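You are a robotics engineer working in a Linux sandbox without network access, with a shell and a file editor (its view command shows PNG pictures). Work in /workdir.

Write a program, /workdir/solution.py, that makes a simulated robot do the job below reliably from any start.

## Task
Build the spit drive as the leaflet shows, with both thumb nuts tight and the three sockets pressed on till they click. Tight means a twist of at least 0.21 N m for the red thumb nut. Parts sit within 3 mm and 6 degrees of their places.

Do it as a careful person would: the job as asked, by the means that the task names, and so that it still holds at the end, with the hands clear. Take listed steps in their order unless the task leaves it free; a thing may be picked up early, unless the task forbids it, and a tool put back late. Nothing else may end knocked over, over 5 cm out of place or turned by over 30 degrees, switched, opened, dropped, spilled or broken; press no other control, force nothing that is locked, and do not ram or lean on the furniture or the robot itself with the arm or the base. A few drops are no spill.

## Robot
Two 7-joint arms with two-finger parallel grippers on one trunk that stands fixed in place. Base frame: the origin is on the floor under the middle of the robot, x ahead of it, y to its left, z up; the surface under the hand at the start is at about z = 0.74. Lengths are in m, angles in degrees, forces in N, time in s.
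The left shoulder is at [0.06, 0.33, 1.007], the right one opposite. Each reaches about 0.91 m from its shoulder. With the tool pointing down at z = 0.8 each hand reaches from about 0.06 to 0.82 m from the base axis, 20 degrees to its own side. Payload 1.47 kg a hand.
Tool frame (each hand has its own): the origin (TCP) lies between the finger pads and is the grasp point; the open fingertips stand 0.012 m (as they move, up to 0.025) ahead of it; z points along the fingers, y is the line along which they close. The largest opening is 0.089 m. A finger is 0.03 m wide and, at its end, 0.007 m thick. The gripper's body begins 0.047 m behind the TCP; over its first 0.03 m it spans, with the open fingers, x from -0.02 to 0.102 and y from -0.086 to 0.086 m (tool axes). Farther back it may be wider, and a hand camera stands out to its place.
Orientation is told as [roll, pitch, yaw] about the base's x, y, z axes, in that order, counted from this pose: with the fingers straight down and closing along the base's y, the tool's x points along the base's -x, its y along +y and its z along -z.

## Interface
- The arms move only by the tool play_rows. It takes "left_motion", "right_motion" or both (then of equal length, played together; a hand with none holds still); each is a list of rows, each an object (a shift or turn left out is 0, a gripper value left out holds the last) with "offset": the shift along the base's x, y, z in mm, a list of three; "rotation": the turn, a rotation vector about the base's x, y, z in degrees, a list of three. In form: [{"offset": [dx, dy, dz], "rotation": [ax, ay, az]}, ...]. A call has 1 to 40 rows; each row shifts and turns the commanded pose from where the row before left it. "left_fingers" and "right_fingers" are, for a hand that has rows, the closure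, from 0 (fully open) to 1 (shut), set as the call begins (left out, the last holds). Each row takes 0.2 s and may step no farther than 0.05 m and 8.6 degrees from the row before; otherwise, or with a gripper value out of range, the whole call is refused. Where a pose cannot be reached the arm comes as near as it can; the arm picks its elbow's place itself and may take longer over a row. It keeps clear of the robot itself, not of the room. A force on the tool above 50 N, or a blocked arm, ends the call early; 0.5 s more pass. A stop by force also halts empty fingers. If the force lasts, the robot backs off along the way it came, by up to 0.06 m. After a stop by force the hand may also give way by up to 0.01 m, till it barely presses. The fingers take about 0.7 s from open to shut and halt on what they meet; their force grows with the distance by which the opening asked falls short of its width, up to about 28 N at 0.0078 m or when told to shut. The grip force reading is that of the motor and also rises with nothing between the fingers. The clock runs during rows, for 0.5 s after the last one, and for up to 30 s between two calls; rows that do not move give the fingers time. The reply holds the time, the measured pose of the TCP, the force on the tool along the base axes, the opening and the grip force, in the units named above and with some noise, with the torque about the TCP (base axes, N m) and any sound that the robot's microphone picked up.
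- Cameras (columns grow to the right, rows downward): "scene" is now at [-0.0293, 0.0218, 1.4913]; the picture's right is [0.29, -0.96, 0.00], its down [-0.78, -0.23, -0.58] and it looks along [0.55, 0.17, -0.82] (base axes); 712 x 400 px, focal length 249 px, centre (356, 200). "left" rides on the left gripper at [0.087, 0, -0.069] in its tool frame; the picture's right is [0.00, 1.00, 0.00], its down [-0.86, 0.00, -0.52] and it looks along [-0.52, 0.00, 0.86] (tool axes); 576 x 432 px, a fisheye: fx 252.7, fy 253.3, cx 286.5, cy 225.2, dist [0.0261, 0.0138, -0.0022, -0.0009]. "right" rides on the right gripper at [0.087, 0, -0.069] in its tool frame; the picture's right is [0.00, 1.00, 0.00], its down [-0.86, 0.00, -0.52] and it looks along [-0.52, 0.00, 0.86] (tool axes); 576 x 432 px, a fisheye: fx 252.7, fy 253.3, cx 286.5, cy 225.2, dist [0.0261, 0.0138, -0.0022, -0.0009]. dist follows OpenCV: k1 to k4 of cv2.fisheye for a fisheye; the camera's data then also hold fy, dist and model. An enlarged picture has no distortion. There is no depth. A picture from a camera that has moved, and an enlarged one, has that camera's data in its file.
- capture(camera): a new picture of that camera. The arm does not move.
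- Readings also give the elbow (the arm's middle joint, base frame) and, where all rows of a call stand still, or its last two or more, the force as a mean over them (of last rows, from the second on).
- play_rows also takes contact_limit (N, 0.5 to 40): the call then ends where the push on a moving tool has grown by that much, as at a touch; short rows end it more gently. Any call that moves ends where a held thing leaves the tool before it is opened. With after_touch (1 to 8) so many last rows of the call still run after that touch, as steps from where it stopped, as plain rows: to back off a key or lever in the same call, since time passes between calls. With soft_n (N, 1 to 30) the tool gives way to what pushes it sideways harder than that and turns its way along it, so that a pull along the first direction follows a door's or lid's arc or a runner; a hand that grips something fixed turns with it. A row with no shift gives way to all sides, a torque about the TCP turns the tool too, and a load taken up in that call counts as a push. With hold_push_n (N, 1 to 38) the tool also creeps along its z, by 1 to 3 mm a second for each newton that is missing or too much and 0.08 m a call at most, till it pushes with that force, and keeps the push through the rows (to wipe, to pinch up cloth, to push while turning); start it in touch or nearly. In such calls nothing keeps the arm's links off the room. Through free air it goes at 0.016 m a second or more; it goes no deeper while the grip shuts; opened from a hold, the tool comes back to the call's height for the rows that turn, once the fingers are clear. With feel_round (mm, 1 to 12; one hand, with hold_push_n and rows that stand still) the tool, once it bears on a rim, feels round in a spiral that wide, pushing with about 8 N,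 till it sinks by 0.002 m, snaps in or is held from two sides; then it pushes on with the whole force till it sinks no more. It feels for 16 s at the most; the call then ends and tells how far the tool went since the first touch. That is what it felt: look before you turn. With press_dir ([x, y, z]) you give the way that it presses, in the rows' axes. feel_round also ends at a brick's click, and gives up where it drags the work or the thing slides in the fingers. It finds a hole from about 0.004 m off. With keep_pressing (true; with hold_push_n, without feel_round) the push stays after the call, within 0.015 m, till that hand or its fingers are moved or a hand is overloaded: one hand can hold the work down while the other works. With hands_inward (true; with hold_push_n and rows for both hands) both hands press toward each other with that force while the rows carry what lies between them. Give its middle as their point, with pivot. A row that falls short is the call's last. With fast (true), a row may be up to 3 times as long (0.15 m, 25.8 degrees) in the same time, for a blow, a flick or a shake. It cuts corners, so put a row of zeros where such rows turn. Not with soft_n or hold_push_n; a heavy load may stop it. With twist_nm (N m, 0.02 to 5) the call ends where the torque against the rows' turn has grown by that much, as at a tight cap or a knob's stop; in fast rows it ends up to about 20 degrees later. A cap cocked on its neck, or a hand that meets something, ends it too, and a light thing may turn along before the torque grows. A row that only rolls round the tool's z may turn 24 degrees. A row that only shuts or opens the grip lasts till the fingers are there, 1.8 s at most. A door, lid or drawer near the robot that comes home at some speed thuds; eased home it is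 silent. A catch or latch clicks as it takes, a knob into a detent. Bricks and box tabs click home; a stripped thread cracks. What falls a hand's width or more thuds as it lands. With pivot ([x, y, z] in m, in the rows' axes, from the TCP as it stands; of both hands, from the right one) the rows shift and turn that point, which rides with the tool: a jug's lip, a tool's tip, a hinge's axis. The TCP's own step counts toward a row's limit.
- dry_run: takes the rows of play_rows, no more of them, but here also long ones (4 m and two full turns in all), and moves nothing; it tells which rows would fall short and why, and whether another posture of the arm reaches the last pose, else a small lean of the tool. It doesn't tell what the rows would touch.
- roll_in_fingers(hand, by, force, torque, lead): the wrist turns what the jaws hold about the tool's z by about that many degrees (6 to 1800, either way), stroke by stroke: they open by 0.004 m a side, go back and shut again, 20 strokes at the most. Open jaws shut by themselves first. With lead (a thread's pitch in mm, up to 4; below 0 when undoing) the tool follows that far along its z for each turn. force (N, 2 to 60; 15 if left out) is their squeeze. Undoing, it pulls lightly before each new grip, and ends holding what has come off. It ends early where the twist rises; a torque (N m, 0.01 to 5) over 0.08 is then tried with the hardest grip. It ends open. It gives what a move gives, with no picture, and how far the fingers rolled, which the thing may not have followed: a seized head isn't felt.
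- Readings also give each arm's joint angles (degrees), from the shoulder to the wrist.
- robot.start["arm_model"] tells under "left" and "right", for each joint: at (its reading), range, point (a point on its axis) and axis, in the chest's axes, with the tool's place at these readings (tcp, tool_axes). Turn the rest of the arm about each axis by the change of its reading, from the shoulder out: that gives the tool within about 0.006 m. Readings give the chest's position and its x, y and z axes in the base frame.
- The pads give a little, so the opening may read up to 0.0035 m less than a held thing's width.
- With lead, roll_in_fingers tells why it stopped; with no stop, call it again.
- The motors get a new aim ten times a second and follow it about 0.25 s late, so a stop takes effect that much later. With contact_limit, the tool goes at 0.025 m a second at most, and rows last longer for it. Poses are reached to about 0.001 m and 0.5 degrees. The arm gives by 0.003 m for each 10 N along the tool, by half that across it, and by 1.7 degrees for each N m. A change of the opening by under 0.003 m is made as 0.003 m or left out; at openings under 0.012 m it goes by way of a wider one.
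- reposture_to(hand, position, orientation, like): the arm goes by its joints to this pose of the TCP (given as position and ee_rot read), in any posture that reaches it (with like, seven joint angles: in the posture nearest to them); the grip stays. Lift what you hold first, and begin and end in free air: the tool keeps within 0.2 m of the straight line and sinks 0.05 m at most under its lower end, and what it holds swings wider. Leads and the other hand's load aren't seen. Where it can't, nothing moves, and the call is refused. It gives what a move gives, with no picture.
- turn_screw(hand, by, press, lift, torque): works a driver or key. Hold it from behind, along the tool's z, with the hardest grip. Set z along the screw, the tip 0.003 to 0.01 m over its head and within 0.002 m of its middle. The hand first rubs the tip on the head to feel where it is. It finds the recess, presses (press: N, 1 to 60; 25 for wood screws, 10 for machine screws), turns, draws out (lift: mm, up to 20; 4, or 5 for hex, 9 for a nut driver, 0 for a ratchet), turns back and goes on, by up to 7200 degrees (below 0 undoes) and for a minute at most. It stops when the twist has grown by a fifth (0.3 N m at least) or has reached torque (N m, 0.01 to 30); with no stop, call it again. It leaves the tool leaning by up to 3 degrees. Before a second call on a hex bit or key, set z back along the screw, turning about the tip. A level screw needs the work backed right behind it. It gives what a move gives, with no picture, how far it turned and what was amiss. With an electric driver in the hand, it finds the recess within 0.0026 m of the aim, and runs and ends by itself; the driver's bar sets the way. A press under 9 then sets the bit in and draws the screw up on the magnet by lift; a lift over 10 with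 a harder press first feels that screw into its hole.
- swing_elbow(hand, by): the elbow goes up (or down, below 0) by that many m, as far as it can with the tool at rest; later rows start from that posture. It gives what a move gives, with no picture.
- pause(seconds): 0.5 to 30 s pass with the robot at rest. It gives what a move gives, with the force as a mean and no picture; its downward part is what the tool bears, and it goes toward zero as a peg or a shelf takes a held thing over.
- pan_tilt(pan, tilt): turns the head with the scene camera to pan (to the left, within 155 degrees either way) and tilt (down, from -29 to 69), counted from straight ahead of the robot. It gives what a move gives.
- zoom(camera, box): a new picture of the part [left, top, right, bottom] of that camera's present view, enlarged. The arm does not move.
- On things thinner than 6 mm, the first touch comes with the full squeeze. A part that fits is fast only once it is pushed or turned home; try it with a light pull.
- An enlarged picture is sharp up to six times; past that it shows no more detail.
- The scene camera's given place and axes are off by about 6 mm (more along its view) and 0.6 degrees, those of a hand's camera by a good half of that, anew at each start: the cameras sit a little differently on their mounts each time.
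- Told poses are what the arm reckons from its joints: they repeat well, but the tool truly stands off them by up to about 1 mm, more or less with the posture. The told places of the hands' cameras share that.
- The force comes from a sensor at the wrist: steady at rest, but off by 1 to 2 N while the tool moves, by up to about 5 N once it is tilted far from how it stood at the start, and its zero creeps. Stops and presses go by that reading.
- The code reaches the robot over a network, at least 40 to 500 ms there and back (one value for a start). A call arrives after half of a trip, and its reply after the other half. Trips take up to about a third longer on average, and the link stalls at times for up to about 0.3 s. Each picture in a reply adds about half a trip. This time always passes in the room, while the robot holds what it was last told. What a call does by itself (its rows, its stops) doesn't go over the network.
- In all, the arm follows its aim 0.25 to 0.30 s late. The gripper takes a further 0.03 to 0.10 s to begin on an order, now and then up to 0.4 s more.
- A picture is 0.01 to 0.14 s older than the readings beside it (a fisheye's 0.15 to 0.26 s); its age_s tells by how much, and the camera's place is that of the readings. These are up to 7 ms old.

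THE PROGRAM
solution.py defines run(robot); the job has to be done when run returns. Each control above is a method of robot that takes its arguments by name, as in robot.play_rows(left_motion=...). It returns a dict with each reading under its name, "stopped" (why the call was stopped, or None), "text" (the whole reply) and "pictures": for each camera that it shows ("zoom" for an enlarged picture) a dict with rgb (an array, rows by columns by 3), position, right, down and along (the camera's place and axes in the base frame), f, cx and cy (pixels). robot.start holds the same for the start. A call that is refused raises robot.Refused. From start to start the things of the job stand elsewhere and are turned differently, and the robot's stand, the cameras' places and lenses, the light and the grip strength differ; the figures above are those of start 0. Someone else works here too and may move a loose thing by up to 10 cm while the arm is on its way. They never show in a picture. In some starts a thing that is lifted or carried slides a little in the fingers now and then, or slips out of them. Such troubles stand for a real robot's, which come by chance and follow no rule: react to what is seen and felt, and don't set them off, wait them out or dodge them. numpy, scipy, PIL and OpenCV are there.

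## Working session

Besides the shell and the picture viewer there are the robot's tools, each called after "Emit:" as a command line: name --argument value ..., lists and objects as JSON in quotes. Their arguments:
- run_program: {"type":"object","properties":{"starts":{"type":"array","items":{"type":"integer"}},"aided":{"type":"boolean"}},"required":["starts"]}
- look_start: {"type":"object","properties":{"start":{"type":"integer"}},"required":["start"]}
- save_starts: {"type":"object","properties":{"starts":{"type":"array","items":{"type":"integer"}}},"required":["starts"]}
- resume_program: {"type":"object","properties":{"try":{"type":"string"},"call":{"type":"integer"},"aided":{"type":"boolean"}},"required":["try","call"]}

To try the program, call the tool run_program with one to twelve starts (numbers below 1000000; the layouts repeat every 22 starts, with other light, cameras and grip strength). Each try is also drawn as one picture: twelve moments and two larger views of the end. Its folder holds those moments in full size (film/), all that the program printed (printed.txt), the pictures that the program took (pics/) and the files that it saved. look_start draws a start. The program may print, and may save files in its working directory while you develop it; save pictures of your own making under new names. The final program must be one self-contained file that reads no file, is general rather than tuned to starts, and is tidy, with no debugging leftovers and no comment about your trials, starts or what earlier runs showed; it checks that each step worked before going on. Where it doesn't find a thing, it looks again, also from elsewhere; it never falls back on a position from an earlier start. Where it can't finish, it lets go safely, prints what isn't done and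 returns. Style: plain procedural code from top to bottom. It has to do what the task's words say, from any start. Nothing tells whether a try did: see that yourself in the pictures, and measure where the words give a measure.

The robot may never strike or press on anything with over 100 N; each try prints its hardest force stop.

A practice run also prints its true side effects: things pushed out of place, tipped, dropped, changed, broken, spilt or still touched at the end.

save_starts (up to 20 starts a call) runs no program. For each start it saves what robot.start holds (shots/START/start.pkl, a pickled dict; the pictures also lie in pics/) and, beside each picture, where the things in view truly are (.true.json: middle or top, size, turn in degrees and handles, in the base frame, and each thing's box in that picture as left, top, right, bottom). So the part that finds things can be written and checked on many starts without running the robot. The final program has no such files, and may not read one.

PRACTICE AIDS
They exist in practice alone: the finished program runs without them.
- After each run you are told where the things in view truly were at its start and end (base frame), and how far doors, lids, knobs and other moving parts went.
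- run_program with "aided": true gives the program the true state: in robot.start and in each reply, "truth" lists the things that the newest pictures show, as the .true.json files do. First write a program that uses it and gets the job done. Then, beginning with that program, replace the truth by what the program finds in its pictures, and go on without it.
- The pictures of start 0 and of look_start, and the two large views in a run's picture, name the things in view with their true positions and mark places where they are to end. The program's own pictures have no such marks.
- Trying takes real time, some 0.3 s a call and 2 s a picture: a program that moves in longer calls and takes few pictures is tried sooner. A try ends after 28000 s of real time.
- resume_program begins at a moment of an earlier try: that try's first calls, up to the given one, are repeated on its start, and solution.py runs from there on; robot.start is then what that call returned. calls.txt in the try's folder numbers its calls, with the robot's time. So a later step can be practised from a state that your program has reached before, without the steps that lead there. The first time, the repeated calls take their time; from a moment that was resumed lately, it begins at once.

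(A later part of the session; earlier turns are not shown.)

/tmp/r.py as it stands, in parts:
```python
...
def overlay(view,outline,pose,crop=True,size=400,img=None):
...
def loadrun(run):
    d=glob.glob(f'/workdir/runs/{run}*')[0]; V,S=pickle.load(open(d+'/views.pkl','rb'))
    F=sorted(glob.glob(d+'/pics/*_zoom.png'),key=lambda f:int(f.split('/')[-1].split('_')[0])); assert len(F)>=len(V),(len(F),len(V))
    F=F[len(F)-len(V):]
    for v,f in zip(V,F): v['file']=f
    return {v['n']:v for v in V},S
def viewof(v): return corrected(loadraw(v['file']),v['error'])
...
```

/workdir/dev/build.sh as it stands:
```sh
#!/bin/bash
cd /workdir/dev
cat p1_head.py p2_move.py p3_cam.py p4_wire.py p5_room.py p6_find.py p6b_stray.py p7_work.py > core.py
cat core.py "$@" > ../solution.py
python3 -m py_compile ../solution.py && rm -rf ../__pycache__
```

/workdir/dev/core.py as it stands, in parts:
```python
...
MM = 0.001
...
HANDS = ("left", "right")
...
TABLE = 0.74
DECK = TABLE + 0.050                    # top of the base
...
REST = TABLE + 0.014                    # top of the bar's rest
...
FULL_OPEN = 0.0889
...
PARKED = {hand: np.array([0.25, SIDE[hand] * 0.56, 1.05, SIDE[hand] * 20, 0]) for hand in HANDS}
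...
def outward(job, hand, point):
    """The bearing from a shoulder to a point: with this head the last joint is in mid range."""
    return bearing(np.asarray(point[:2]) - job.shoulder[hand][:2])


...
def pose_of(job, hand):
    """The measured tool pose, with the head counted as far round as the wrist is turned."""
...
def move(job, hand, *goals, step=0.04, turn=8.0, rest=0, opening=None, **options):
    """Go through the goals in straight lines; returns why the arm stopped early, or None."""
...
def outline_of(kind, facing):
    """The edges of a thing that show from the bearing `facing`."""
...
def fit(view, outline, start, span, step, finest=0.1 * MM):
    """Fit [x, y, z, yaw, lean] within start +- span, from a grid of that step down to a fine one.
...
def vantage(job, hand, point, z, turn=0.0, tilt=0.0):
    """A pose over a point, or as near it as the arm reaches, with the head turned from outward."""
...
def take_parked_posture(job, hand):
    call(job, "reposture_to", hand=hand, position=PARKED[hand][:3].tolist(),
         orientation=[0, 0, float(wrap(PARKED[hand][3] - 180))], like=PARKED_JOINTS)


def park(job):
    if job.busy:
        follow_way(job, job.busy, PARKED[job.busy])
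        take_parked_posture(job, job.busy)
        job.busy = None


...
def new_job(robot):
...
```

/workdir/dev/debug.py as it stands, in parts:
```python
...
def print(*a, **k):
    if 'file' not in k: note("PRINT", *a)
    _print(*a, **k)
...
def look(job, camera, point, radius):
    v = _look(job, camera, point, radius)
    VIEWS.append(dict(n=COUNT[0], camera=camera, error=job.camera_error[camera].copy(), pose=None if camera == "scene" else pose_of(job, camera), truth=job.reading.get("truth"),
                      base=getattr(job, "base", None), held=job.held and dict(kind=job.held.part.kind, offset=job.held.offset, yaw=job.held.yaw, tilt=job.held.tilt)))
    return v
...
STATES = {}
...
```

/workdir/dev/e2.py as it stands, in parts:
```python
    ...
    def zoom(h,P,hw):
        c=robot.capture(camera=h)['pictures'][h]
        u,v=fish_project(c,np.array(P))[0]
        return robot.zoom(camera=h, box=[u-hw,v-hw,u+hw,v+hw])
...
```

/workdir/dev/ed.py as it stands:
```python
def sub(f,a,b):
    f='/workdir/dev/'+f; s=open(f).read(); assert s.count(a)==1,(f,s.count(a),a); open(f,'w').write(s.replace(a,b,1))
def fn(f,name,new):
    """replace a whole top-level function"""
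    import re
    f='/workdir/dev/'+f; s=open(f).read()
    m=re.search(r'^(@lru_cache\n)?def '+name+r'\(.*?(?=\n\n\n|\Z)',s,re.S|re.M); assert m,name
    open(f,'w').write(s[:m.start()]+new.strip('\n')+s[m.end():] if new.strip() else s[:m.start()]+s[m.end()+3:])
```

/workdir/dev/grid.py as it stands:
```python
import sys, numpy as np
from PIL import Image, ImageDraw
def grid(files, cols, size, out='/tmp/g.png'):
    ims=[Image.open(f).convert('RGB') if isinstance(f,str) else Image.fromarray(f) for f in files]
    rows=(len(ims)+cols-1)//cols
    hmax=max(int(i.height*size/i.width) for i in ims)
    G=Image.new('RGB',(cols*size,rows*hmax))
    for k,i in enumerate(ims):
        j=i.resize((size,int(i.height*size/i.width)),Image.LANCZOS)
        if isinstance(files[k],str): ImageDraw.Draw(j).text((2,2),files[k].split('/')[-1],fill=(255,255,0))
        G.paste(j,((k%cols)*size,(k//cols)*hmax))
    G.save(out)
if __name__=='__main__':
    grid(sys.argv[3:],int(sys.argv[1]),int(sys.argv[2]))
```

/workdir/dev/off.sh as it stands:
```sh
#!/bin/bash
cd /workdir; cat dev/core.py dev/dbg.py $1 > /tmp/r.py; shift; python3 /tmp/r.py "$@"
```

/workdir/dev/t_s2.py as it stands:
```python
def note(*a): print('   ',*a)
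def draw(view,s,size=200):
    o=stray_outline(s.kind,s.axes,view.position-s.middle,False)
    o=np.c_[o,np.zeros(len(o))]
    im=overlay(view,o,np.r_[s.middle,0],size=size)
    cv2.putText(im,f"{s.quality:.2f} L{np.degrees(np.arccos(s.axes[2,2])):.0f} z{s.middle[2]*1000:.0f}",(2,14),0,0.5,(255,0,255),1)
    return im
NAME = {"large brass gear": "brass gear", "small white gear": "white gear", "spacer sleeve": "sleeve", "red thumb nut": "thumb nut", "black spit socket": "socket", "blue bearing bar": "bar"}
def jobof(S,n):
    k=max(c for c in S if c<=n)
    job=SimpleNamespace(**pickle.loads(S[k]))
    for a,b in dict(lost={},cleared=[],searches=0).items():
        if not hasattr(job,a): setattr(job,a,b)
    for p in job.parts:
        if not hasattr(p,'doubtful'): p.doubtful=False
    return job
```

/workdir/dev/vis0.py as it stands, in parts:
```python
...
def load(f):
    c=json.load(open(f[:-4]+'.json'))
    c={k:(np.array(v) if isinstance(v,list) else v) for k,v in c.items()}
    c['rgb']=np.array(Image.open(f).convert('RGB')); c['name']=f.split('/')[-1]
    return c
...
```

```bash
cd /workdir; cat runs/039_start27/log.txt | cut -c1-250; cat runs/039_start27/calls.txt; cat runs/039_start22/log.txt | cut -c1-200; ls runs/039_start22/pics; python3 dev/grid.py 2 640 $(ls runs/039_start22/pics/*zoom*.png | head -2) $(ls runs/039_start22/pics/*scene*.png | head -2)
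```

```text
#1 3s    . repo l 0 {'hand': 'left'} [ 250.   559.9 1050.3   19.9    0.2] F [0.2, 0.0, -0.2] w 0.09 J [-48 -36  -2 135  -1  80 -30] 
#2 6s    . repo r 0 {'hand': 'right'} [ 250.  -559.5 1049.8  -20.3    0. ] F [0.1, -0.2, 0.2] w 0.09 J [-48 -36  -2 135  -1  81 -29] 
#2 6s   REFUSED pan_tilt no such method
#2 6s PRINT Giving up: no such method.
#2 6s tilts gea0 gea0 gea0 gea0 sle0 gea0 sle0 bar0 nut0 nut0 soc0 soc0 soc0
#2 6s PRINT Not done: brass gear, white gear, sleeve, bar, thumb nut, socket
#2 6s END real 3.82
1 3.3 s reposture_to
2 6.4 s reposture_to
#1 3s    . repo l 0 {'hand': 'left'} [ 249.5  560.  1049.7   20.2    0.2] F [0.0, -0.1, 0.2] w 0.09 J [-48 -36  -2 135  -1  81 -30] 
#2 6s    . repo r 0 {'hand': 'right'} [ 250.  -560.2 1049.5  -19.9   -0.1] F [0.1, 0.0, -0.4] w 0.09 J [-48 -36  -2 135  -1  81 -30] 
#17 20s PRINT Giving up: the base is not to be seen.
#17 20s tilts gea0 gea0 gea0 gea0 sle0 gea0 sle0 bar0 nut0 nut0 soc0 soc0 soc0
#17 20s PRINT Not done: brass gear, white gear, sleeve, bar, thumb nut, socket
#17 20s END real 27.78
000_left.json
000_left.png
000_right.json
000_right.png
000_scene.json
000_scene.png
005_scene.json
005_scene.png
006_zoom.json
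006_zoom.png
008_scene.json
008_scene.png
009_zoom.json
009_zoom.png
011_scene.json
011_scene.png
012_zoom.json
012_zoom.png
014_scene.json
014_scene.png
015_zoom.json
015_zoom.png
017_scene.json
017_scene.png
018_zoom.json
018_zoom.png
```

View /tmp/g.png

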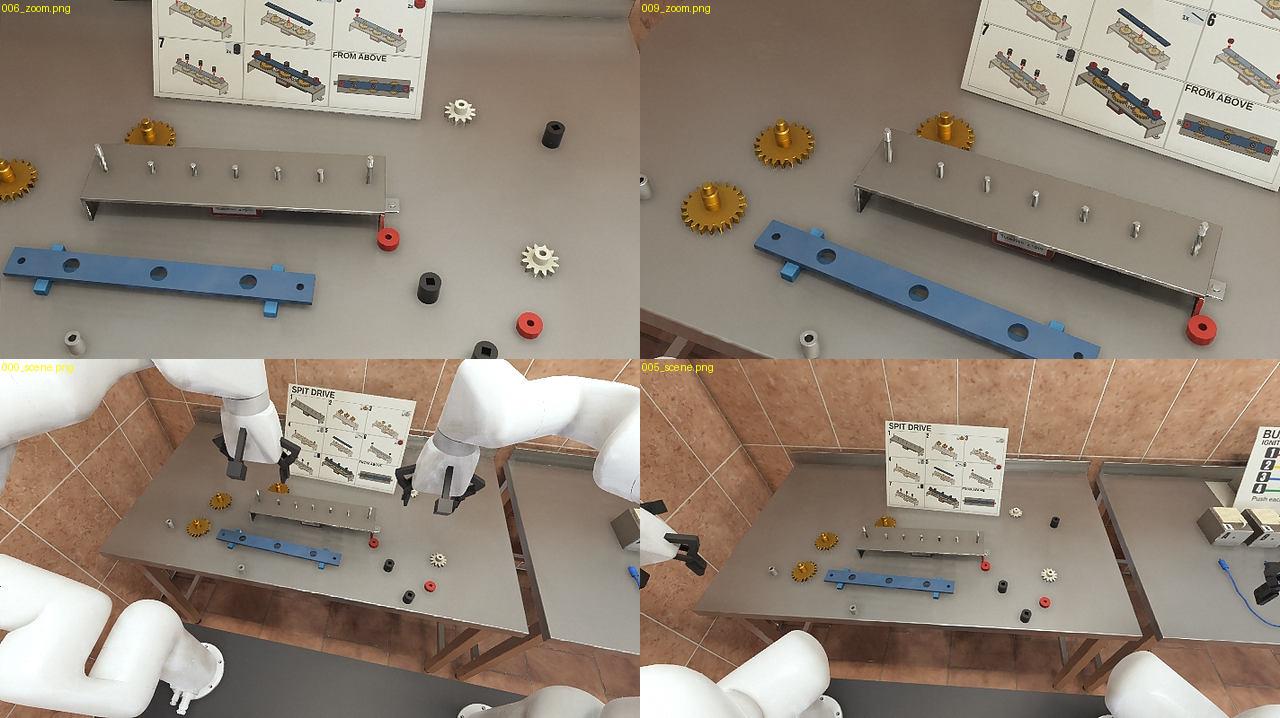

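```bash
cd /workdir; cat runs/039_start27/pics/000_scene.json; echo; cat runs/039_start22/pics/000_scene.json; echo; cat runs/039_start22/pics/005_scene.json; echo; ls shots; python3 - <<'E'
import pickle,glob
import numpy as np
np.set_printoptions(precision=3,suppress=True,linewidth=200)
for k in range(20):
    s=pickle.load(open(f'shots/{k}/start.pkl','rb')); p=s['pictures']['scene']
    print(k,np.array(p['position']),np.array(p['along']),round(p['f']),p['rgb'].shape,s.get('head pan, tilt'),s['chest position'],[x for x in p if x not in('rgb','position','right','down','along','f','cx','cy')])
E
python3 dev/grid.py 2 640 runs/039_start27/pics/000_scene.png runs/039_start27/pics/000_left.png
```

```text
{"position": [-0.1246, 0.8113, 2.2797], "right": [-0.7476, -0.6641, 0.0], "down": [-0.5426, 0.6109, -0.5765], "along": [0.3829, -0.431, -0.8171], "f": 549.5, "cx": 356.0, "cy": 200.0, "age_s": 0.113}
{"position": [-0.0275, 0.0153, 1.4915], "right": [0.2011, -0.9796, 0.0], "down": [-0.7978, -0.1638, -0.5803], "along": [0.5685, 0.1167, -0.8144], "f": 328.6, "cx": 356.0, "cy": 200.0, "age_s": 0.027}
{"position": [-0.0209, 0.0047, 1.4983], "right": [0.0585, -0.9983, 0.0], "down": [-0.76, -0.0446, -0.6484], "along": [0.6473, 0.038, -0.7613], "f": 328.6, "cx": 356.0, "cy": 200.0, "age_s": 0.027}
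0
1
10
11
12
13
14
15
16
17
18
19
2
3
4
5
6
7
8
9
0 [-0.029  0.022  1.491] [ 0.555  0.166 -0.815] 249 (400, 712, 3) [16.7, 54.6] [0.0002, 0.0001, 1.007] ['age_s']
1 [-0.027  0.003  1.491] [ 0.573  0.019 -0.819] 244 (400, 712, 3) [1.9, 55.0] [0.0001, -0.0, 1.007] ['age_s']
2 [-0.025 -0.002  1.493] [ 0.6   -0.013 -0.8  ] 290 (400, 712, 3) [-1.2, 53.1] [0.0001, -0.0, 1.0068] ['age_s']
3 [-0.027  0.014  1.492] [ 0.574  0.106 -0.812] 254 (400, 712, 3) [10.4, 54.3] [-0.0, -0.0001, 1.0071] ['age_s']
4 [-0.034  0.024  1.487] [ 0.501  0.177 -0.847] 299 (400, 712, 3) [19.5, 57.9] [-0.0, 0.0002, 1.0071] ['age_s']
5 [-0.022  0.005  1.496] [ 0.628  0.04  -0.777] 243 (400, 712, 3) [3.6, 51.0] [-0.0001, -0.0, 1.007] ['age_s']
6 [-0.021  0.01   1.498] [ 0.643  0.083 -0.762] 327 (400, 712, 3) [7.3, 49.6] [-0.0003, 0.0001, 1.0071] ['age_s']
7 [-0.025  0.001  1.493] [ 0.596  0.007 -0.803] 262 (400, 712, 3) [0.7, 53.4] [0.0001, 0.0, 1.007] ['age_s']
8 [-0.026 -0.002  1.492] [ 0.584 -0.012 -0.812] 281 (400, 712, 3) [-1.1, 54.3] [-0.0001, -0.0001, 1.007] ['age_s']
9 [-0.024  0.007  1.495] [ 0.613  0.055 -0.788] 254 (400, 712, 3) [5.2, 52.0] [-0.0001, -0.0001, 1.007] ['age_s']
10 [-0.024 -0.002  1.494] [ 0.612 -0.019 -0.791] 306 (400, 712, 3) [-1.7, 52.3] [-0.0001, -0.0003, 1.0069] ['age_s']
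11 [-0.033  0.022  1.487] [ 0.508  0.165 -0.845] 259 (400, 712, 3) [18.0, 57.7] [-0.0, 0.0001, 1.0071] ['age_s']
12 [-0.022  0.004  1.497] [ 0.639  0.027 -0.769] 289 (400, 712, 3) [2.5, 50.3] [0.0001, 0.0001, 1.0069] ['age_s']
13 [-0.031  0.002  1.486] [ 0.517  0.017 -0.856] 253 (400, 712, 3) [1.9, 58.9] [-0.0001, 0.0001, 1.0071] ['age_s']
14 [-0.024  0.003  1.494] [ 0.605  0.022 -0.796] 249 (400, 712, 3) [2.1, 52.7] [-0.0001, 0.0, 1.007] ['age_s']
15 [-0.025 -0.008  1.493] [ 0.597 -0.063 -0.8  ] 240 (400, 712, 3) [-6.0, 53.1] [-0.0001, -0.0001, 1.0069] ['age_s']
16 [-0.026  0.008  1.492] [ 0.587  0.059 -0.808] 276 (400, 712, 3) [5.7, 53.9] [0.0, 0.0001, 1.0069] ['age_s']
17 [-0.021  0.004  1.498] [ 0.647  0.033 -0.761] 292 (400, 712, 3) [2.9, 49.6] [0.0001, -0.0, 1.0069] ['age_s']
18 [-0.023 -0.002  1.495] [ 0.62  -0.013 -0.785] 281 (400, 712, 3) [-1.2, 51.7] [-0.0, 0.0001, 1.007] ['age_s']
19 [-0.03   0.013  1.488] [ 0.53   0.094 -0.842] 282 (400, 712, 3) [10.1, 57.4] [-0.0002, 0.0001, 1.0069] ['age_s']
```

View /tmp/g.png

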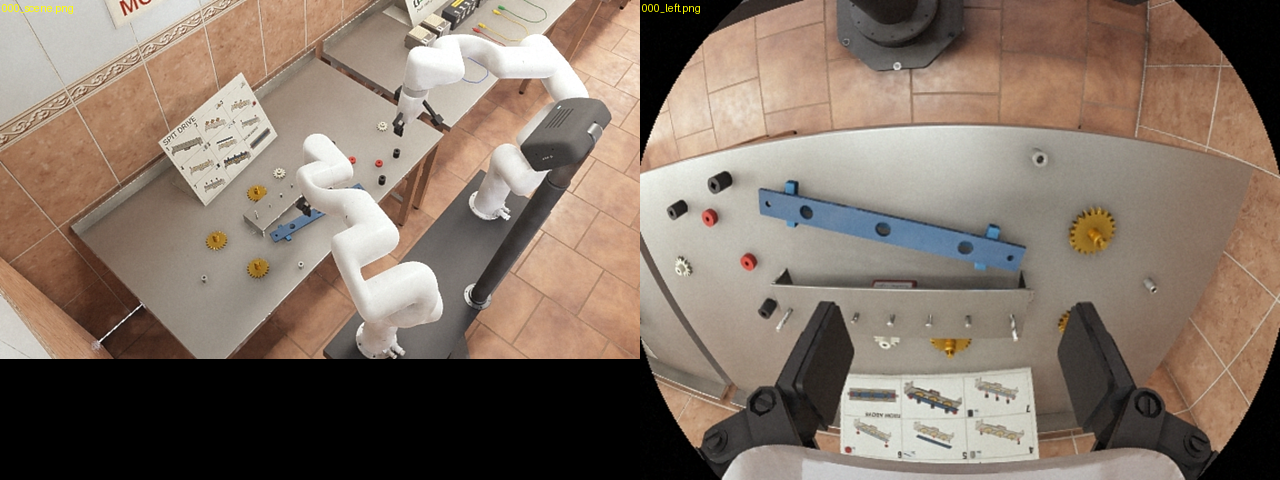

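Emit:
save_starts --starts '[26,27,28,29,30,31,32,34,35,37,38,39,40,44,45,46,47,48,49,50]'

```text
shots/26: start.pkl, pics/000_scene.true.json, pics/000_right.true.json, pics/000_left.true.json
shots/27: start.pkl, pics/000_scene.true.json, pics/000_right.true.json, pics/000_left.true.json
shots/28: start.pkl, pics/000_scene.true.json, pics/000_right.true.json, pics/000_left.true.json
shots/29: start.pkl, pics/000_scene.true.json, pics/000_right.true.json, pics/000_left.true.json
shots/30: start.pkl, pics/000_scene.true.json, pics/000_right.true.json, pics/000_left.true.json
shots/31: start.pkl, pics/000_scene.true.json, pics/000_right.true.json, pics/000_left.true.json
shots/32: start.pkl, pics/000_scene.true.json, pics/000_right.true.json, pics/000_left.true.json
shots/34: start.pkl, pics/000_scene.true.json, pics/000_right.true.json, pics/000_left.true.json
shots/35: start.pkl, pics/000_scene.true.json, pics/000_right.true.json, pics/000_left.true.json
shots/37: start.pkl, pics/000_scene.true.json, pics/000_right.true.json, pics/000_left.true.json
shots/38: start.pkl, pics/000_scene.true.json, pics/000_right.true.json, pics/000_left.true.json
shots/39: start.pkl, pics/000_scene.true.json, pics/000_right.true.json, pics/000_left.true.json
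shots/40: start.pkl, pics/000_scene.true.json, pics/000_right.true.json, pics/000_left.true.json
shots/44: start.pkl, pics/000_scene.true.json, pics/000_right.true.json, pics/000_left.true.json
shots/45: start.pkl, pics/000_scene.true.json, pics/000_right.true.json, pics/000_left.true.json
shots/46: start.pkl, pics/000_scene.true.json, pics/000_right.true.json, pics/000_left.true.json
shots/47: start.pkl, pics/000_scene.true.json, pics/000_right.true.json, pics/000_left.true.json
shots/48: start.pkl, pics/000_scene.true.json, pics/000_right.true.json, pics/000_left.true.json
shots/49: start.pkl, pics/000_scene.true.json, pics/000_right.true.json, pics/000_left.true.json
shots/50: start.pkl, pics/000_scene.true.json, pics/000_right.true.json, pics/000_left.true.json
```

Emit:
save_starts --starts '[51,52,53,54,55,56,57,58,59,60,61,62,63,66,67,68,69,70,71,72]'

```text
shots/51: start.pkl, pics/000_scene.true.json, pics/000_right.true.json, pics/000_left.true.json
shots/52: start.pkl, pics/000_scene.true.json, pics/000_right.true.json, pics/000_left.true.json
shots/53: start.pkl, pics/000_scene.true.json, pics/000_right.true.json, pics/000_left.true.json
shots/54: start.pkl, pics/000_scene.true.json, pics/000_right.true.json, pics/000_left.true.json
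shots/55: start.pkl, pics/000_scene.true.json, pics/000_right.true.json, pics/000_left.true.json
shots/56: start.pkl, pics/000_scene.true.json, pics/000_right.true.json, pics/000_left.true.json
shots/57: start.pkl, pics/000_scene.true.json, pics/000_right.true.json, pics/000_left.true.json
shots/58: start.pkl, pics/000_scene.true.json, pics/000_right.true.json, pics/000_left.true.json
shots/59: start.pkl, pics/000_scene.true.json, pics/000_right.true.json, pics/000_left.true.json
shots/60: start.pkl, pics/000_scene.true.json, pics/000_right.true.json, pics/000_left.true.json
shots/61: start.pkl, pics/000_scene.true.json, pics/000_right.true.json, pics/000_left.true.json
shots/62: start.pkl, pics/000_scene.true.json, pics/000_right.true.json, pics/000_left.true.json
shots/63: start.pkl, pics/000_scene.true.json, pics/000_right.true.json, pics/000_left.true.json
shots/66: start.pkl, pics/000_scene.true.json, pics/000_right.true.json, pics/000_left.true.json
shots/67: start.pkl, pics/000_scene.true.json, pics/000_right.true.json, pics/000_left.true.json
shots/68: start.pkl, pics/000_scene.true.json, pics/000_right.true.json, pics/000_left.true.json
shots/69: start.pkl, pics/000_scene.true.json, pics/000_right.true.json, pics/000_left.true.json
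shots/70: start.pkl, pics/000_scene.true.json, pics/000_right.true.json, pics/000_left.true.json
shots/71: start.pkl, pics/000_scene.true.json, pics/000_right.true.json, pics/000_left.true.json
shots/72: start.pkl, pics/000_scene.true.json, pics/000_right.true.json, pics/000_left.true.json
```

Emit:
save_starts --starts '[100001,200002,300003,400004,500005,600006,700007,800008,900010,123456,234567,345678,456789,567891,678912,789123,891234,912346,5000,7777]'

```text
shots/100001: start.pkl, pics/000_scene.true.json, pics/000_right.true.json, pics/000_left.true.json
shots/200002: start.pkl, pics/000_scene.true.json, pics/000_right.true.json, pics/000_left.true.json
shots/300003: start.pkl, pics/000_scene.true.json, pics/000_right.true.json, pics/000_left.true.json
shots/400004: start.pkl, pics/000_scene.true.json, pics/000_right.true.json, pics/000_left.true.json
shots/500005: start.pkl, pics/000_scene.true.json, pics/000_right.true.json, pics/000_left.true.json
shots/600006: start.pkl, pics/000_scene.true.json, pics/000_right.true.json, pics/000_left.true.json
shots/700007: start.pkl, pics/000_scene.true.json, pics/000_right.true.json, pics/000_left.true.json
shots/800008: start.pkl, pics/000_scene.true.json, pics/000_right.true.json, pics/000_left.true.json
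shots/900010: start.pkl, pics/000_scene.true.json, pics/000_right.true.json, pics/000_left.true.json
shots/123456: start.pkl, pics/000_scene.true.json, pics/000_right.true.json, pics/000_left.true.json
shots/234567: start.pkl, pics/000_scene.true.json, pics/000_right.true.json, pics/000_left.true.json
shots/345678: start.pkl, pics/000_scene.true.json, pics/000_right.true.json, pics/000_left.true.json
shots/456789: start.pkl, pics/000_scene.true.json, pics/000_right.true.json, pics/000_left.true.json
shots/567891: start.pkl, pics/000_scene.true.json, pics/000_right.true.json, pics/000_left.true.json
shots/678912: start.pkl, pics/000_scene.true.json, pics/000_right.true.json, pics/000_left.true.json
shots/789123: start.pkl, pics/000_scene.true.json, pics/000_right.true.json, pics/000_left.true.json
shots/891234: start.pkl, pics/000_scene.true.json, pics/000_right.true.json, pics/000_left.true.json
shots/912346: start.pkl, pics/000_scene.true.json, pics/000_right.true.json, pics/000_left.true.json
shots/5000: start.pkl, pics/000_scene.true.json, pics/000_right.true.json, pics/000_left.true.json
shots/7777: start.pkl, pics/000_scene.true.json, pics/000_right.true.json, pics/000_left.true.json
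```

```bash
cd /workdir; cat > dev/t_var.py <<'E'
import pickle,glob,os,sys
import numpy as np
from scipy.spatial.transform import Rotation
np.set_printoptions(precision=3,suppress=True,linewidth=200)
ks=sorted(int(k) for k in os.listdir('/workdir/shots')); keys=None; H=[]; AM=[]
for k in ks:
    s=pickle.load(open(f'/workdir/shots/{k}/start.pkl','rb')); p=s['pictures']['scene']
    if keys is None: keys=set(s)
    odd=set(s)^keys
    for h in ('left','right'):
        A=Rotation.from_euler('xyz',s[h+'_ee_rot'],degrees=True).as_matrix()@np.diag([-1,1,-1]); c=s['pictures'][h]
        H.append(np.r_[A.T@(np.array(c['position'])-s[h+'_position']),A.T@np.array(c['along']),A.T@np.array(c['right']),c['f'],c['rgb'].shape[:2],c.get('model')=='fisheye'])
    AM.append(np.r_[np.add(s['chest position'],s['arm_model']['left']['point'][1]),s['left_position'],s['right_position']])
    if odd or abs(p['position'][2]-1.49)>0.03: print(k,k%22,np.array(p['position']),np.array(p['along']),round(p['f']),p['rgb'].shape,odd)
H=np.array(H);print(len(ks),H.min(0),H.max(0),sep='\n'); AM=np.array(AM); print(AM.min(0),AM.max(0))
E
python3 dev/t_var.py
```

```text
27 5 [-0.125  0.811  2.28 ] [ 0.383 -0.431 -0.817] 550 (400, 712, 3) {'head pan, tilt'}
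54 10 [-0.123  0.688  2.323] [ 0.385 -0.373 -0.844] 550 (400, 712, 3) {'head pan, tilt'}
80
[  0.085  -0.001  -0.071  -0.519  -0.003   0.855  -0.003   1.     -0.003 252.7   432.    576.      1.   ]
[  0.089   0.001  -0.069  -0.515   0.002   0.857   0.002   1.      0.003 252.7   432.    576.      1.   ]
[ 0.06   0.33   1.007  0.336  0.019  1.022  0.338 -0.671  1.001] [ 0.06   0.33   1.007  0.482  0.546  1.125  0.513 -0.04   1.13 ]
```

```bash
cd /workdir/dev; cat > /tmp/t.py <<'E'
exec(open('/workdir/dev/t_s2.py').read())
V,S=loadrun('039_start22'); ims=[]
for (n,v),(x,y,radius) in zip(sorted(V.items()),[(0.57, 0.05, 0.42), (0.57, 0.25, 0.36), (0.57, -0.15, 0.36),(0.7, 0.05, 0.36), (0.42, 0.05, 0.36)]):
    view=viewof(v)
    span = [0.45 * radius, 0.55 * radius, 0, 8, 0]
    pose,q=fit(view,outline_of('base',180),[x,y,DECK,90,0],span,3*MM,0.5*MM)
    p2,q2=fit(view,outline_of('base',180),[0.575,0.16,DECK,90,0],[.04,.04,.03,3,0],2*MM,0.5*MM)
    print(n,pose*[1000,1000,1000,1,1],round(q,2),p2*[1000,1000,1000,1,1],round(q2,2))
    im=overlay(view,outline_of('base',180),pose,False); ims.append(im)
Image.fromarray(np.vstack([np.hstack(ims[:2]),np.hstack(ims[2:4])])).save('/tmp/g.png')
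E
./off.sh /tmp/t.py
```

```text
5 [568.88 215.   790.    89.53   0.  ] 0.36 [579.5 162.  777.   90.    0. ] 0.53
8 [567.75 160.38 790.    89.84   0.  ] 0.33 [580. 164. 776.  90.   0.] 0.46
11 [568.88  44.63 790.    89.53   0.  ] 0.29 [579.5 160.  777.5  90.    0. ] 0.52
14 [570.62 161.   790.    89.68   0.  ] 0.32 [579.   162.5  779.5   89.79   0.  ] 0.51
17 [565.5  161.38 790.    90.     0.  ] 0.31 [576. 162. 778.  90.   0.] 0.49
```

View /tmp/g.png

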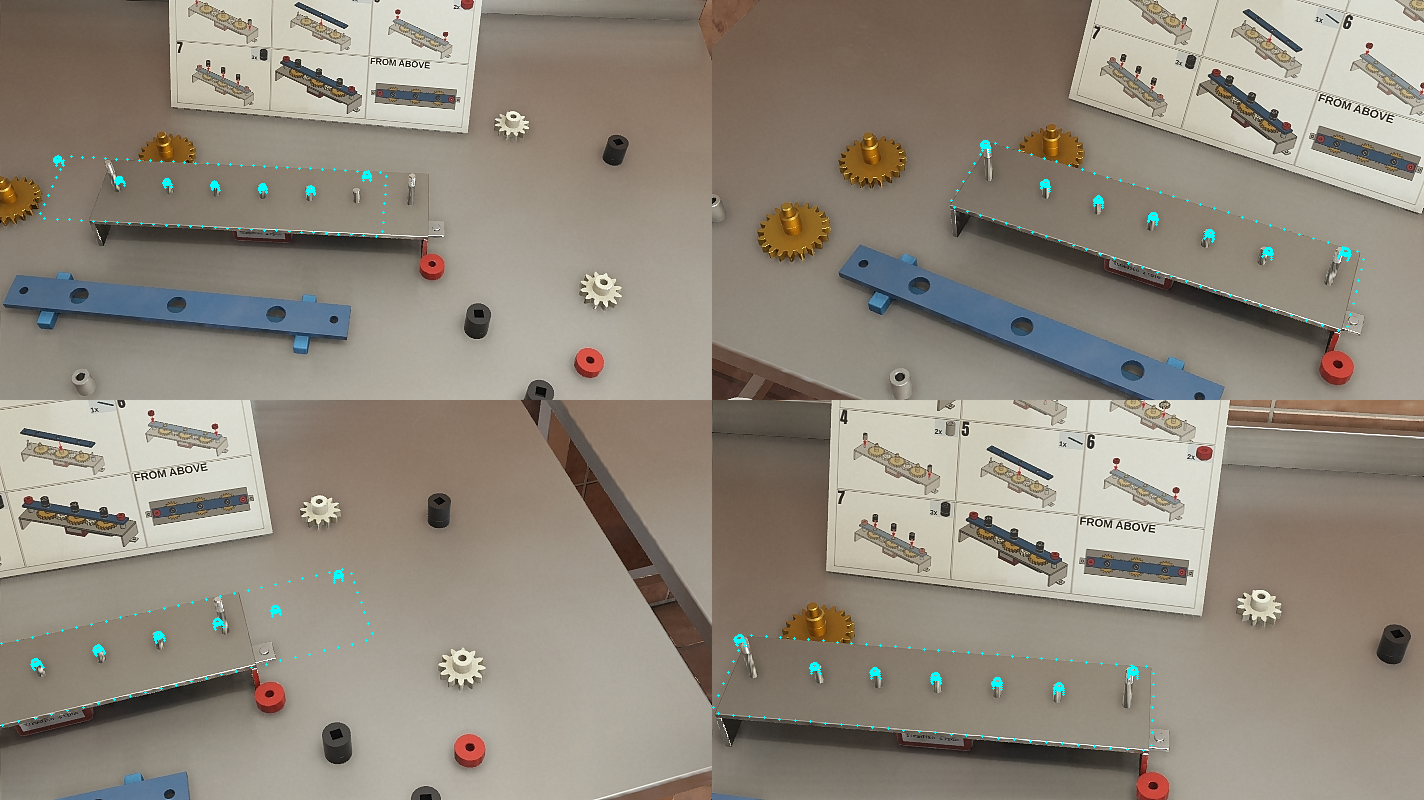

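```bash
cd /workdir/dev; python3 - <<'E'
from ed import *
fn('p6_find.py','scene_view','''def overview(job, hand, point, radius):
    """A wide look ahead and down at a point, from high over all that stands on the table."""
    if job.busy != hand or pose_of(job, hand)[2] < PARKED[hand][2]:
        park(job)
    job.busy, place = hand, np.array([max(point[0] - 0.22, 0.28), point[1]])
    pose = vantage(job, hand, place, max(point[2] + 0.34, 1.12), -outward(job, hand, place), 40)
    move(job, hand, pose, opening=FULL_OPEN, rest=2)
    return look(job, hand, point, radius)
''')
E
cat > x_probe.py <<'E'
def run(robot):
    job = new_job(robot)
    for hand in HANDS: take_parked_posture(job, hand)
    overview(job, "left", [0.57, 0.05, DECK], 0.42)
    overview(job, "left", [0.57, 0.25, DECK], 0.36)
    T = {t["name"]: t for t in robot.start["truth"]}
    bx, by = T["blue bearing bar"]["centre"][:2]
    overview(job, "left", [bx + 0.39, by, TABLE + 0.1], 0.42)
    overview(job, "left", [bx + 0.03, by - 0.05, REST], 0.4)
    pickle.dump((VIEWS, STATES), open("views.pkl", "wb"))
E
./build.sh debug.py x_probe.py
```

```text
(no output)
```

Emit:
run_program --starts '[22,27]' --aided true

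```text
start 22: the program ran to its end; ended at 18 s after 10 calls; force stops 0; side effects: none; picture: runs/043_start22/film.png
truly, at the start (base frame, m): large brass gear middle [0.676, 0.308, 0.763], turned 22.0 degrees; large brass gear middle [0.586, 0.49, 0.763], turned -28.0 degrees; large brass gear middle [0.463, 0.516, 0.763], turned 135.0 degrees; small white gear middle [0.761, -0.156, 0.752], turned 71.0 degrees; spacer sleeve middle [0.453, 0.608, 0.753], turned 97.0 degrees; small white gear middle [0.493, -0.242, 0.752], turned -52.0 degrees; spacer sleeve middle [0.339, 0.32, 0.753], turned -162.0 degrees; blue bearing bar middle [0.434, 0.24, 0.758], turned -93.0 degrees; red thumb nut middle [0.395, -0.215, 0.749], turned 168.0 degrees; red thumb nut middle [0.51, -0.046, 0.749], turned -60.0 degrees; black spit socket middle [0.348, -0.157, 0.756], turned -149.0 degrees; black spit socket middle [0.437, -0.097, 0.756], turned 139.0 degrees; black spit socket middle [0.711, -0.289, 0.756], turned 67.0 degrees; bar rest middle [0.434, 0.24, 0.747], turned -93.0 degrees
truly, at the end (base frame, m): large brass gear middle [0.676, 0.308, 0.763], turned 22.0 degrees; large brass gear middle [0.586, 0.49, 0.763], turned -28.0 degrees; large brass gear middle [0.463, 0.516, 0.763], turned 135.0 degrees; small white gear middle [0.761, -0.156, 0.752], turned 71.0 degrees; spacer sleeve middle [0.453, 0.608, 0.753], turned 97.0 degrees; small white gear middle [0.493, -0.242, 0.752], turned -52.0 degrees; spacer sleeve middle [0.339, 0.32, 0.753], turned -162.0 degrees; blue bearing bar middle [0.434, 0.24, 0.758], turned -93.0 degrees; red thumb nut middle [0.395, -0.215, 0.749], turned 168.0 degrees; red thumb nut middle [0.51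, -0.046, 0.749], turned -60.0 degrees; black spit socket middle [0.348, -0.157, 0.756], turned -149.0 degrees; black spit socket middle [0.437, -0.097, 0.756], turned 139.0 degrees; black spit socket middle [0.711, -0.289, 0.756], turned 67.0 degrees; bar rest middle [0.434, 0.24, 0.747], turned -93.0 degrees

start 27: the program ran to its end; ended at 20 s after 10 calls; force stops 0; side effects: none; picture: runs/043_start27/film.png
truly, at the start (base frame, m): large brass gear middle [0.727, 0.195, 0.763], turned -106.0 degrees; large brass gear middle [0.689, 0.429, 0.763], turned 104.0 degrees; large brass gear middle [0.506, 0.406, 0.763], turned -21.0 degrees; small white gear middle [0.578, -0.379, 0.752], turned -16.0 degrees; spacer sleeve middle [0.401, 0.305, 0.753], turned 163.0 degrees; small white gear middle [0.728, 0.075, 0.752], turned 46.0 degrees; spacer sleeve middle [0.606, 0.553, 0.753], turned -112.0 degrees; blue bearing bar middle [0.496, 0.108, 0.758], turned -104.0 degrees; red thumb nut middle [0.469, -0.214, 0.749], turned -17.0 degrees; red thumb nut middle [0.557, -0.156, 0.749], turned 87.0 degrees; black spit socket middle [0.447, -0.296, 0.756], turned 44.0 degrees; black spit socket middle [0.41, -0.156, 0.756], turned -175.0 degrees; black spit socket middle [0.662, -0.157, 0.756], turned 117.0 degrees; bar rest middle [0.496, 0.108, 0.747], turned -104.0 degrees
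truly, at the end (base frame, m): large brass gear middle [0.727, 0.195, 0.763], turned -106.0 degrees; large brass gear middle [0.689, 0.429, 0.763], turned 104.0 degrees; large brass gear middle [0.506, 0.406, 0.763], turned -21.0 degrees; small white gear middle [0.578, -0.379, 0.752], turned -16.0 degrees; spacer sleeve middle [0.401, 0.305, 0.753], turned 163.0 degrees; small white gear middle [0.728, 0.075, 0.752], turned 46.0 degrees; spacer sleeve middle [0.606, 0.553, 0.753], turned -112.0 degrees; blue bearing bar middle [0.496, 0.108, 0.758], turned -104.0 degrees; red thumb nut middle [0.469, -0.214, 0.749], turned -17.0 degrees; red thumb nut middle [0.557, -0.156, 0.749], turned 87.0 degrees; black spit socket middle [0.447, -0.296, 0.756], turned 44.0 degrees; black spit socket middle [0.41, -0.156, 0.756], turned -175.0 degrees; black spit socket middle [0.662, -0.157, 0.756], turned 117.0 degrees; bar rest middle [0.496, 0.108, 0.747], turned -104.0 degrees
```

```bash
cd /workdir; cut -c1-200 runs/040_start22/log.txt; python3 dev/grid.py 4 400 runs/040_start22/pics/*zoom.png runs/040_start27/pics/*zoom.png; python3 -c "
from PIL import Image;import glob
print([Image.open(f).size for f in sorted(glob.glob('runs/040_start22/pics/*zoom.png'))])"; cat runs/040_start22/pics/*zoom.json
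```

```text
[]cut: runs/040_start22/log.txt: No such file or directory
Traceback (most recent call last):
  File "/workdir/dev/grid.py", line 14, in <module>
    grid(sys.argv[3:],int(sys.argv[1]),int(sys.argv[2]))
    ~~~~^^^^^^^^^^^^^^^^^^^^^^^^^^^^^^^^^^^^^^^^^^^^^^^^
  File "/workdir/dev/grid.py", line 4, in grid
    ims=[Image.open(f).convert('RGB') if isinstance(f,str) else Image.fromarray(f) for f in files]
         ~~~~~~~~~~^^^
FileNotFoundError: [Errno 2] No such file or directory: 'runs/040_start22/pics/*zoom.png'
cat: 'runs/040_start22/pics/*zoom.json': No such file or directory
```

View /tmp/g.png

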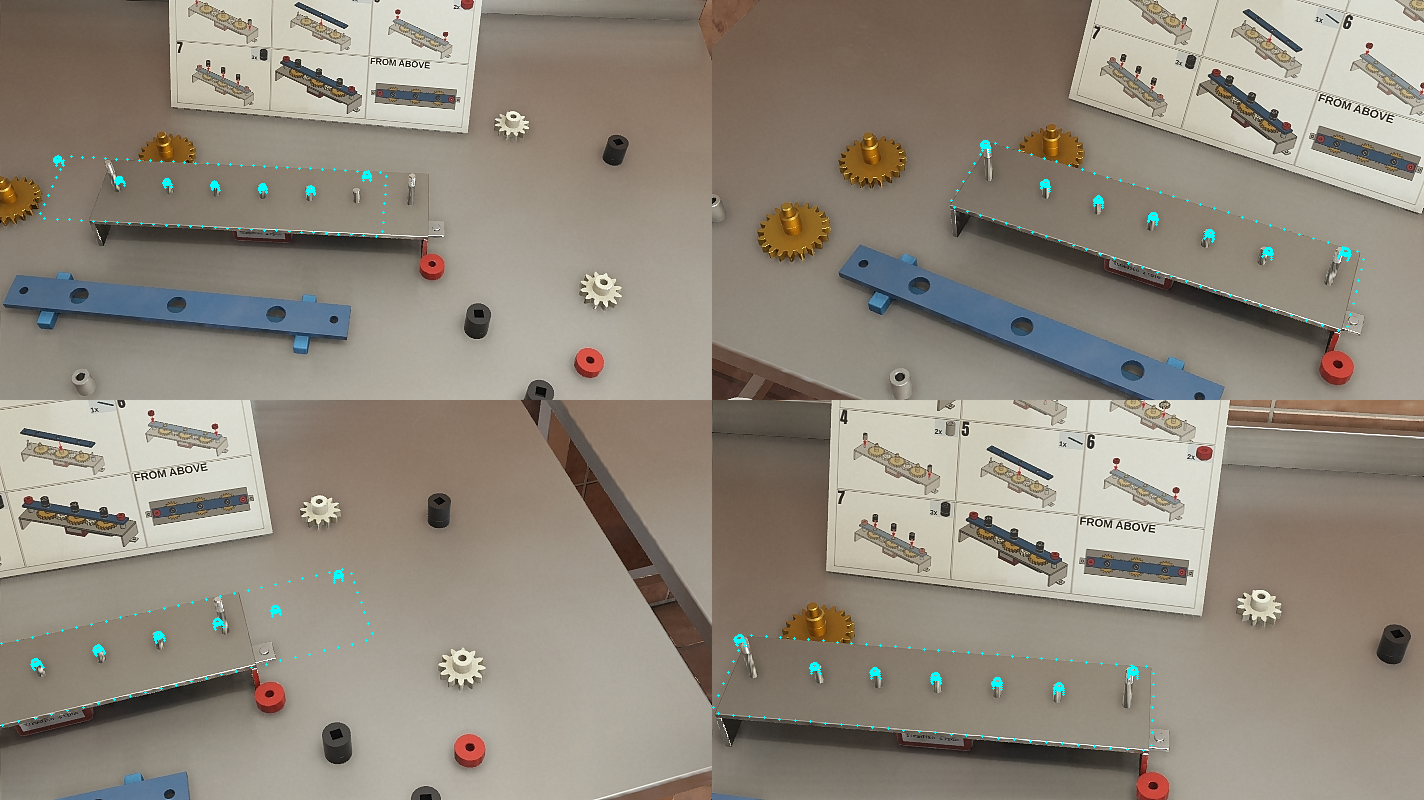

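```bash
cd /workdir; cut -c1-200 runs/043_start22/log.txt; python3 dev/grid.py 4 330 runs/043_start22/pics/*zoom.png runs/043_start27/pics/*zoom.png; python3 -c "
from PIL import Image;import glob,json
print([(Image.open(f).size,json.load(open(f[:-3]+'json'))['f']) for f in sorted(glob.glob('runs/043_start22/pics/*zoom.png'))])"
```

```text
#1 3s    . repo l 0 {'hand': 'left'} [ 249.5  560.  1049.7   20.2    0.2] F [0.0, -0.1, 0.2] w 0.09 J [-48 -36  -2 135  -1  81 -30] 
#2 6s    . repo r 0 {'hand': 'right'} [ 250.  -560.2 1049.5  -19.9   -0.1] F [0.1, 0.0, -0.4] w 0.09 J [-48 -36  -2 135  -1  81 -30] 
#3 10s    . play l 16 {'left_fingers': 0.0} [ 350.3   50.3 1129.7    0.2   39.8] F [-0.4, -0.4, -0.3] w 0.09 J [-30 -77  48 130  46  71   7] 
#5 13s    . play l 7 {'left_fingers': 0.0} [ 350.5  250.2 1129.7   -0.1   39.8] F [0.0, -0.3, -0.2] w 0.09 J [-28 -78  25 150  36  67 -16] 
#7 15s    . play l 9 {'left_fingers': 0.0} [ 603.7  239.6 1180.7   -0.2   40. ] F [-0.1, -0.6, -0.4] w 0.09 J [-58 -28  56 112  30  45 -10] 
#9 18s    . play l 11 {'left_fingers': 0.0} [ 279.5  189.8 1120.3    0.2   40.2] F [-0.2, -0.5, 0.2] w 0.09 J [-18 -92  28 150  34  78  -2] 
[((576, 576), 243.3), ((576, 576), 287.1), ((576, 576), 243.3), ((576, 576), 273.1)]
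```

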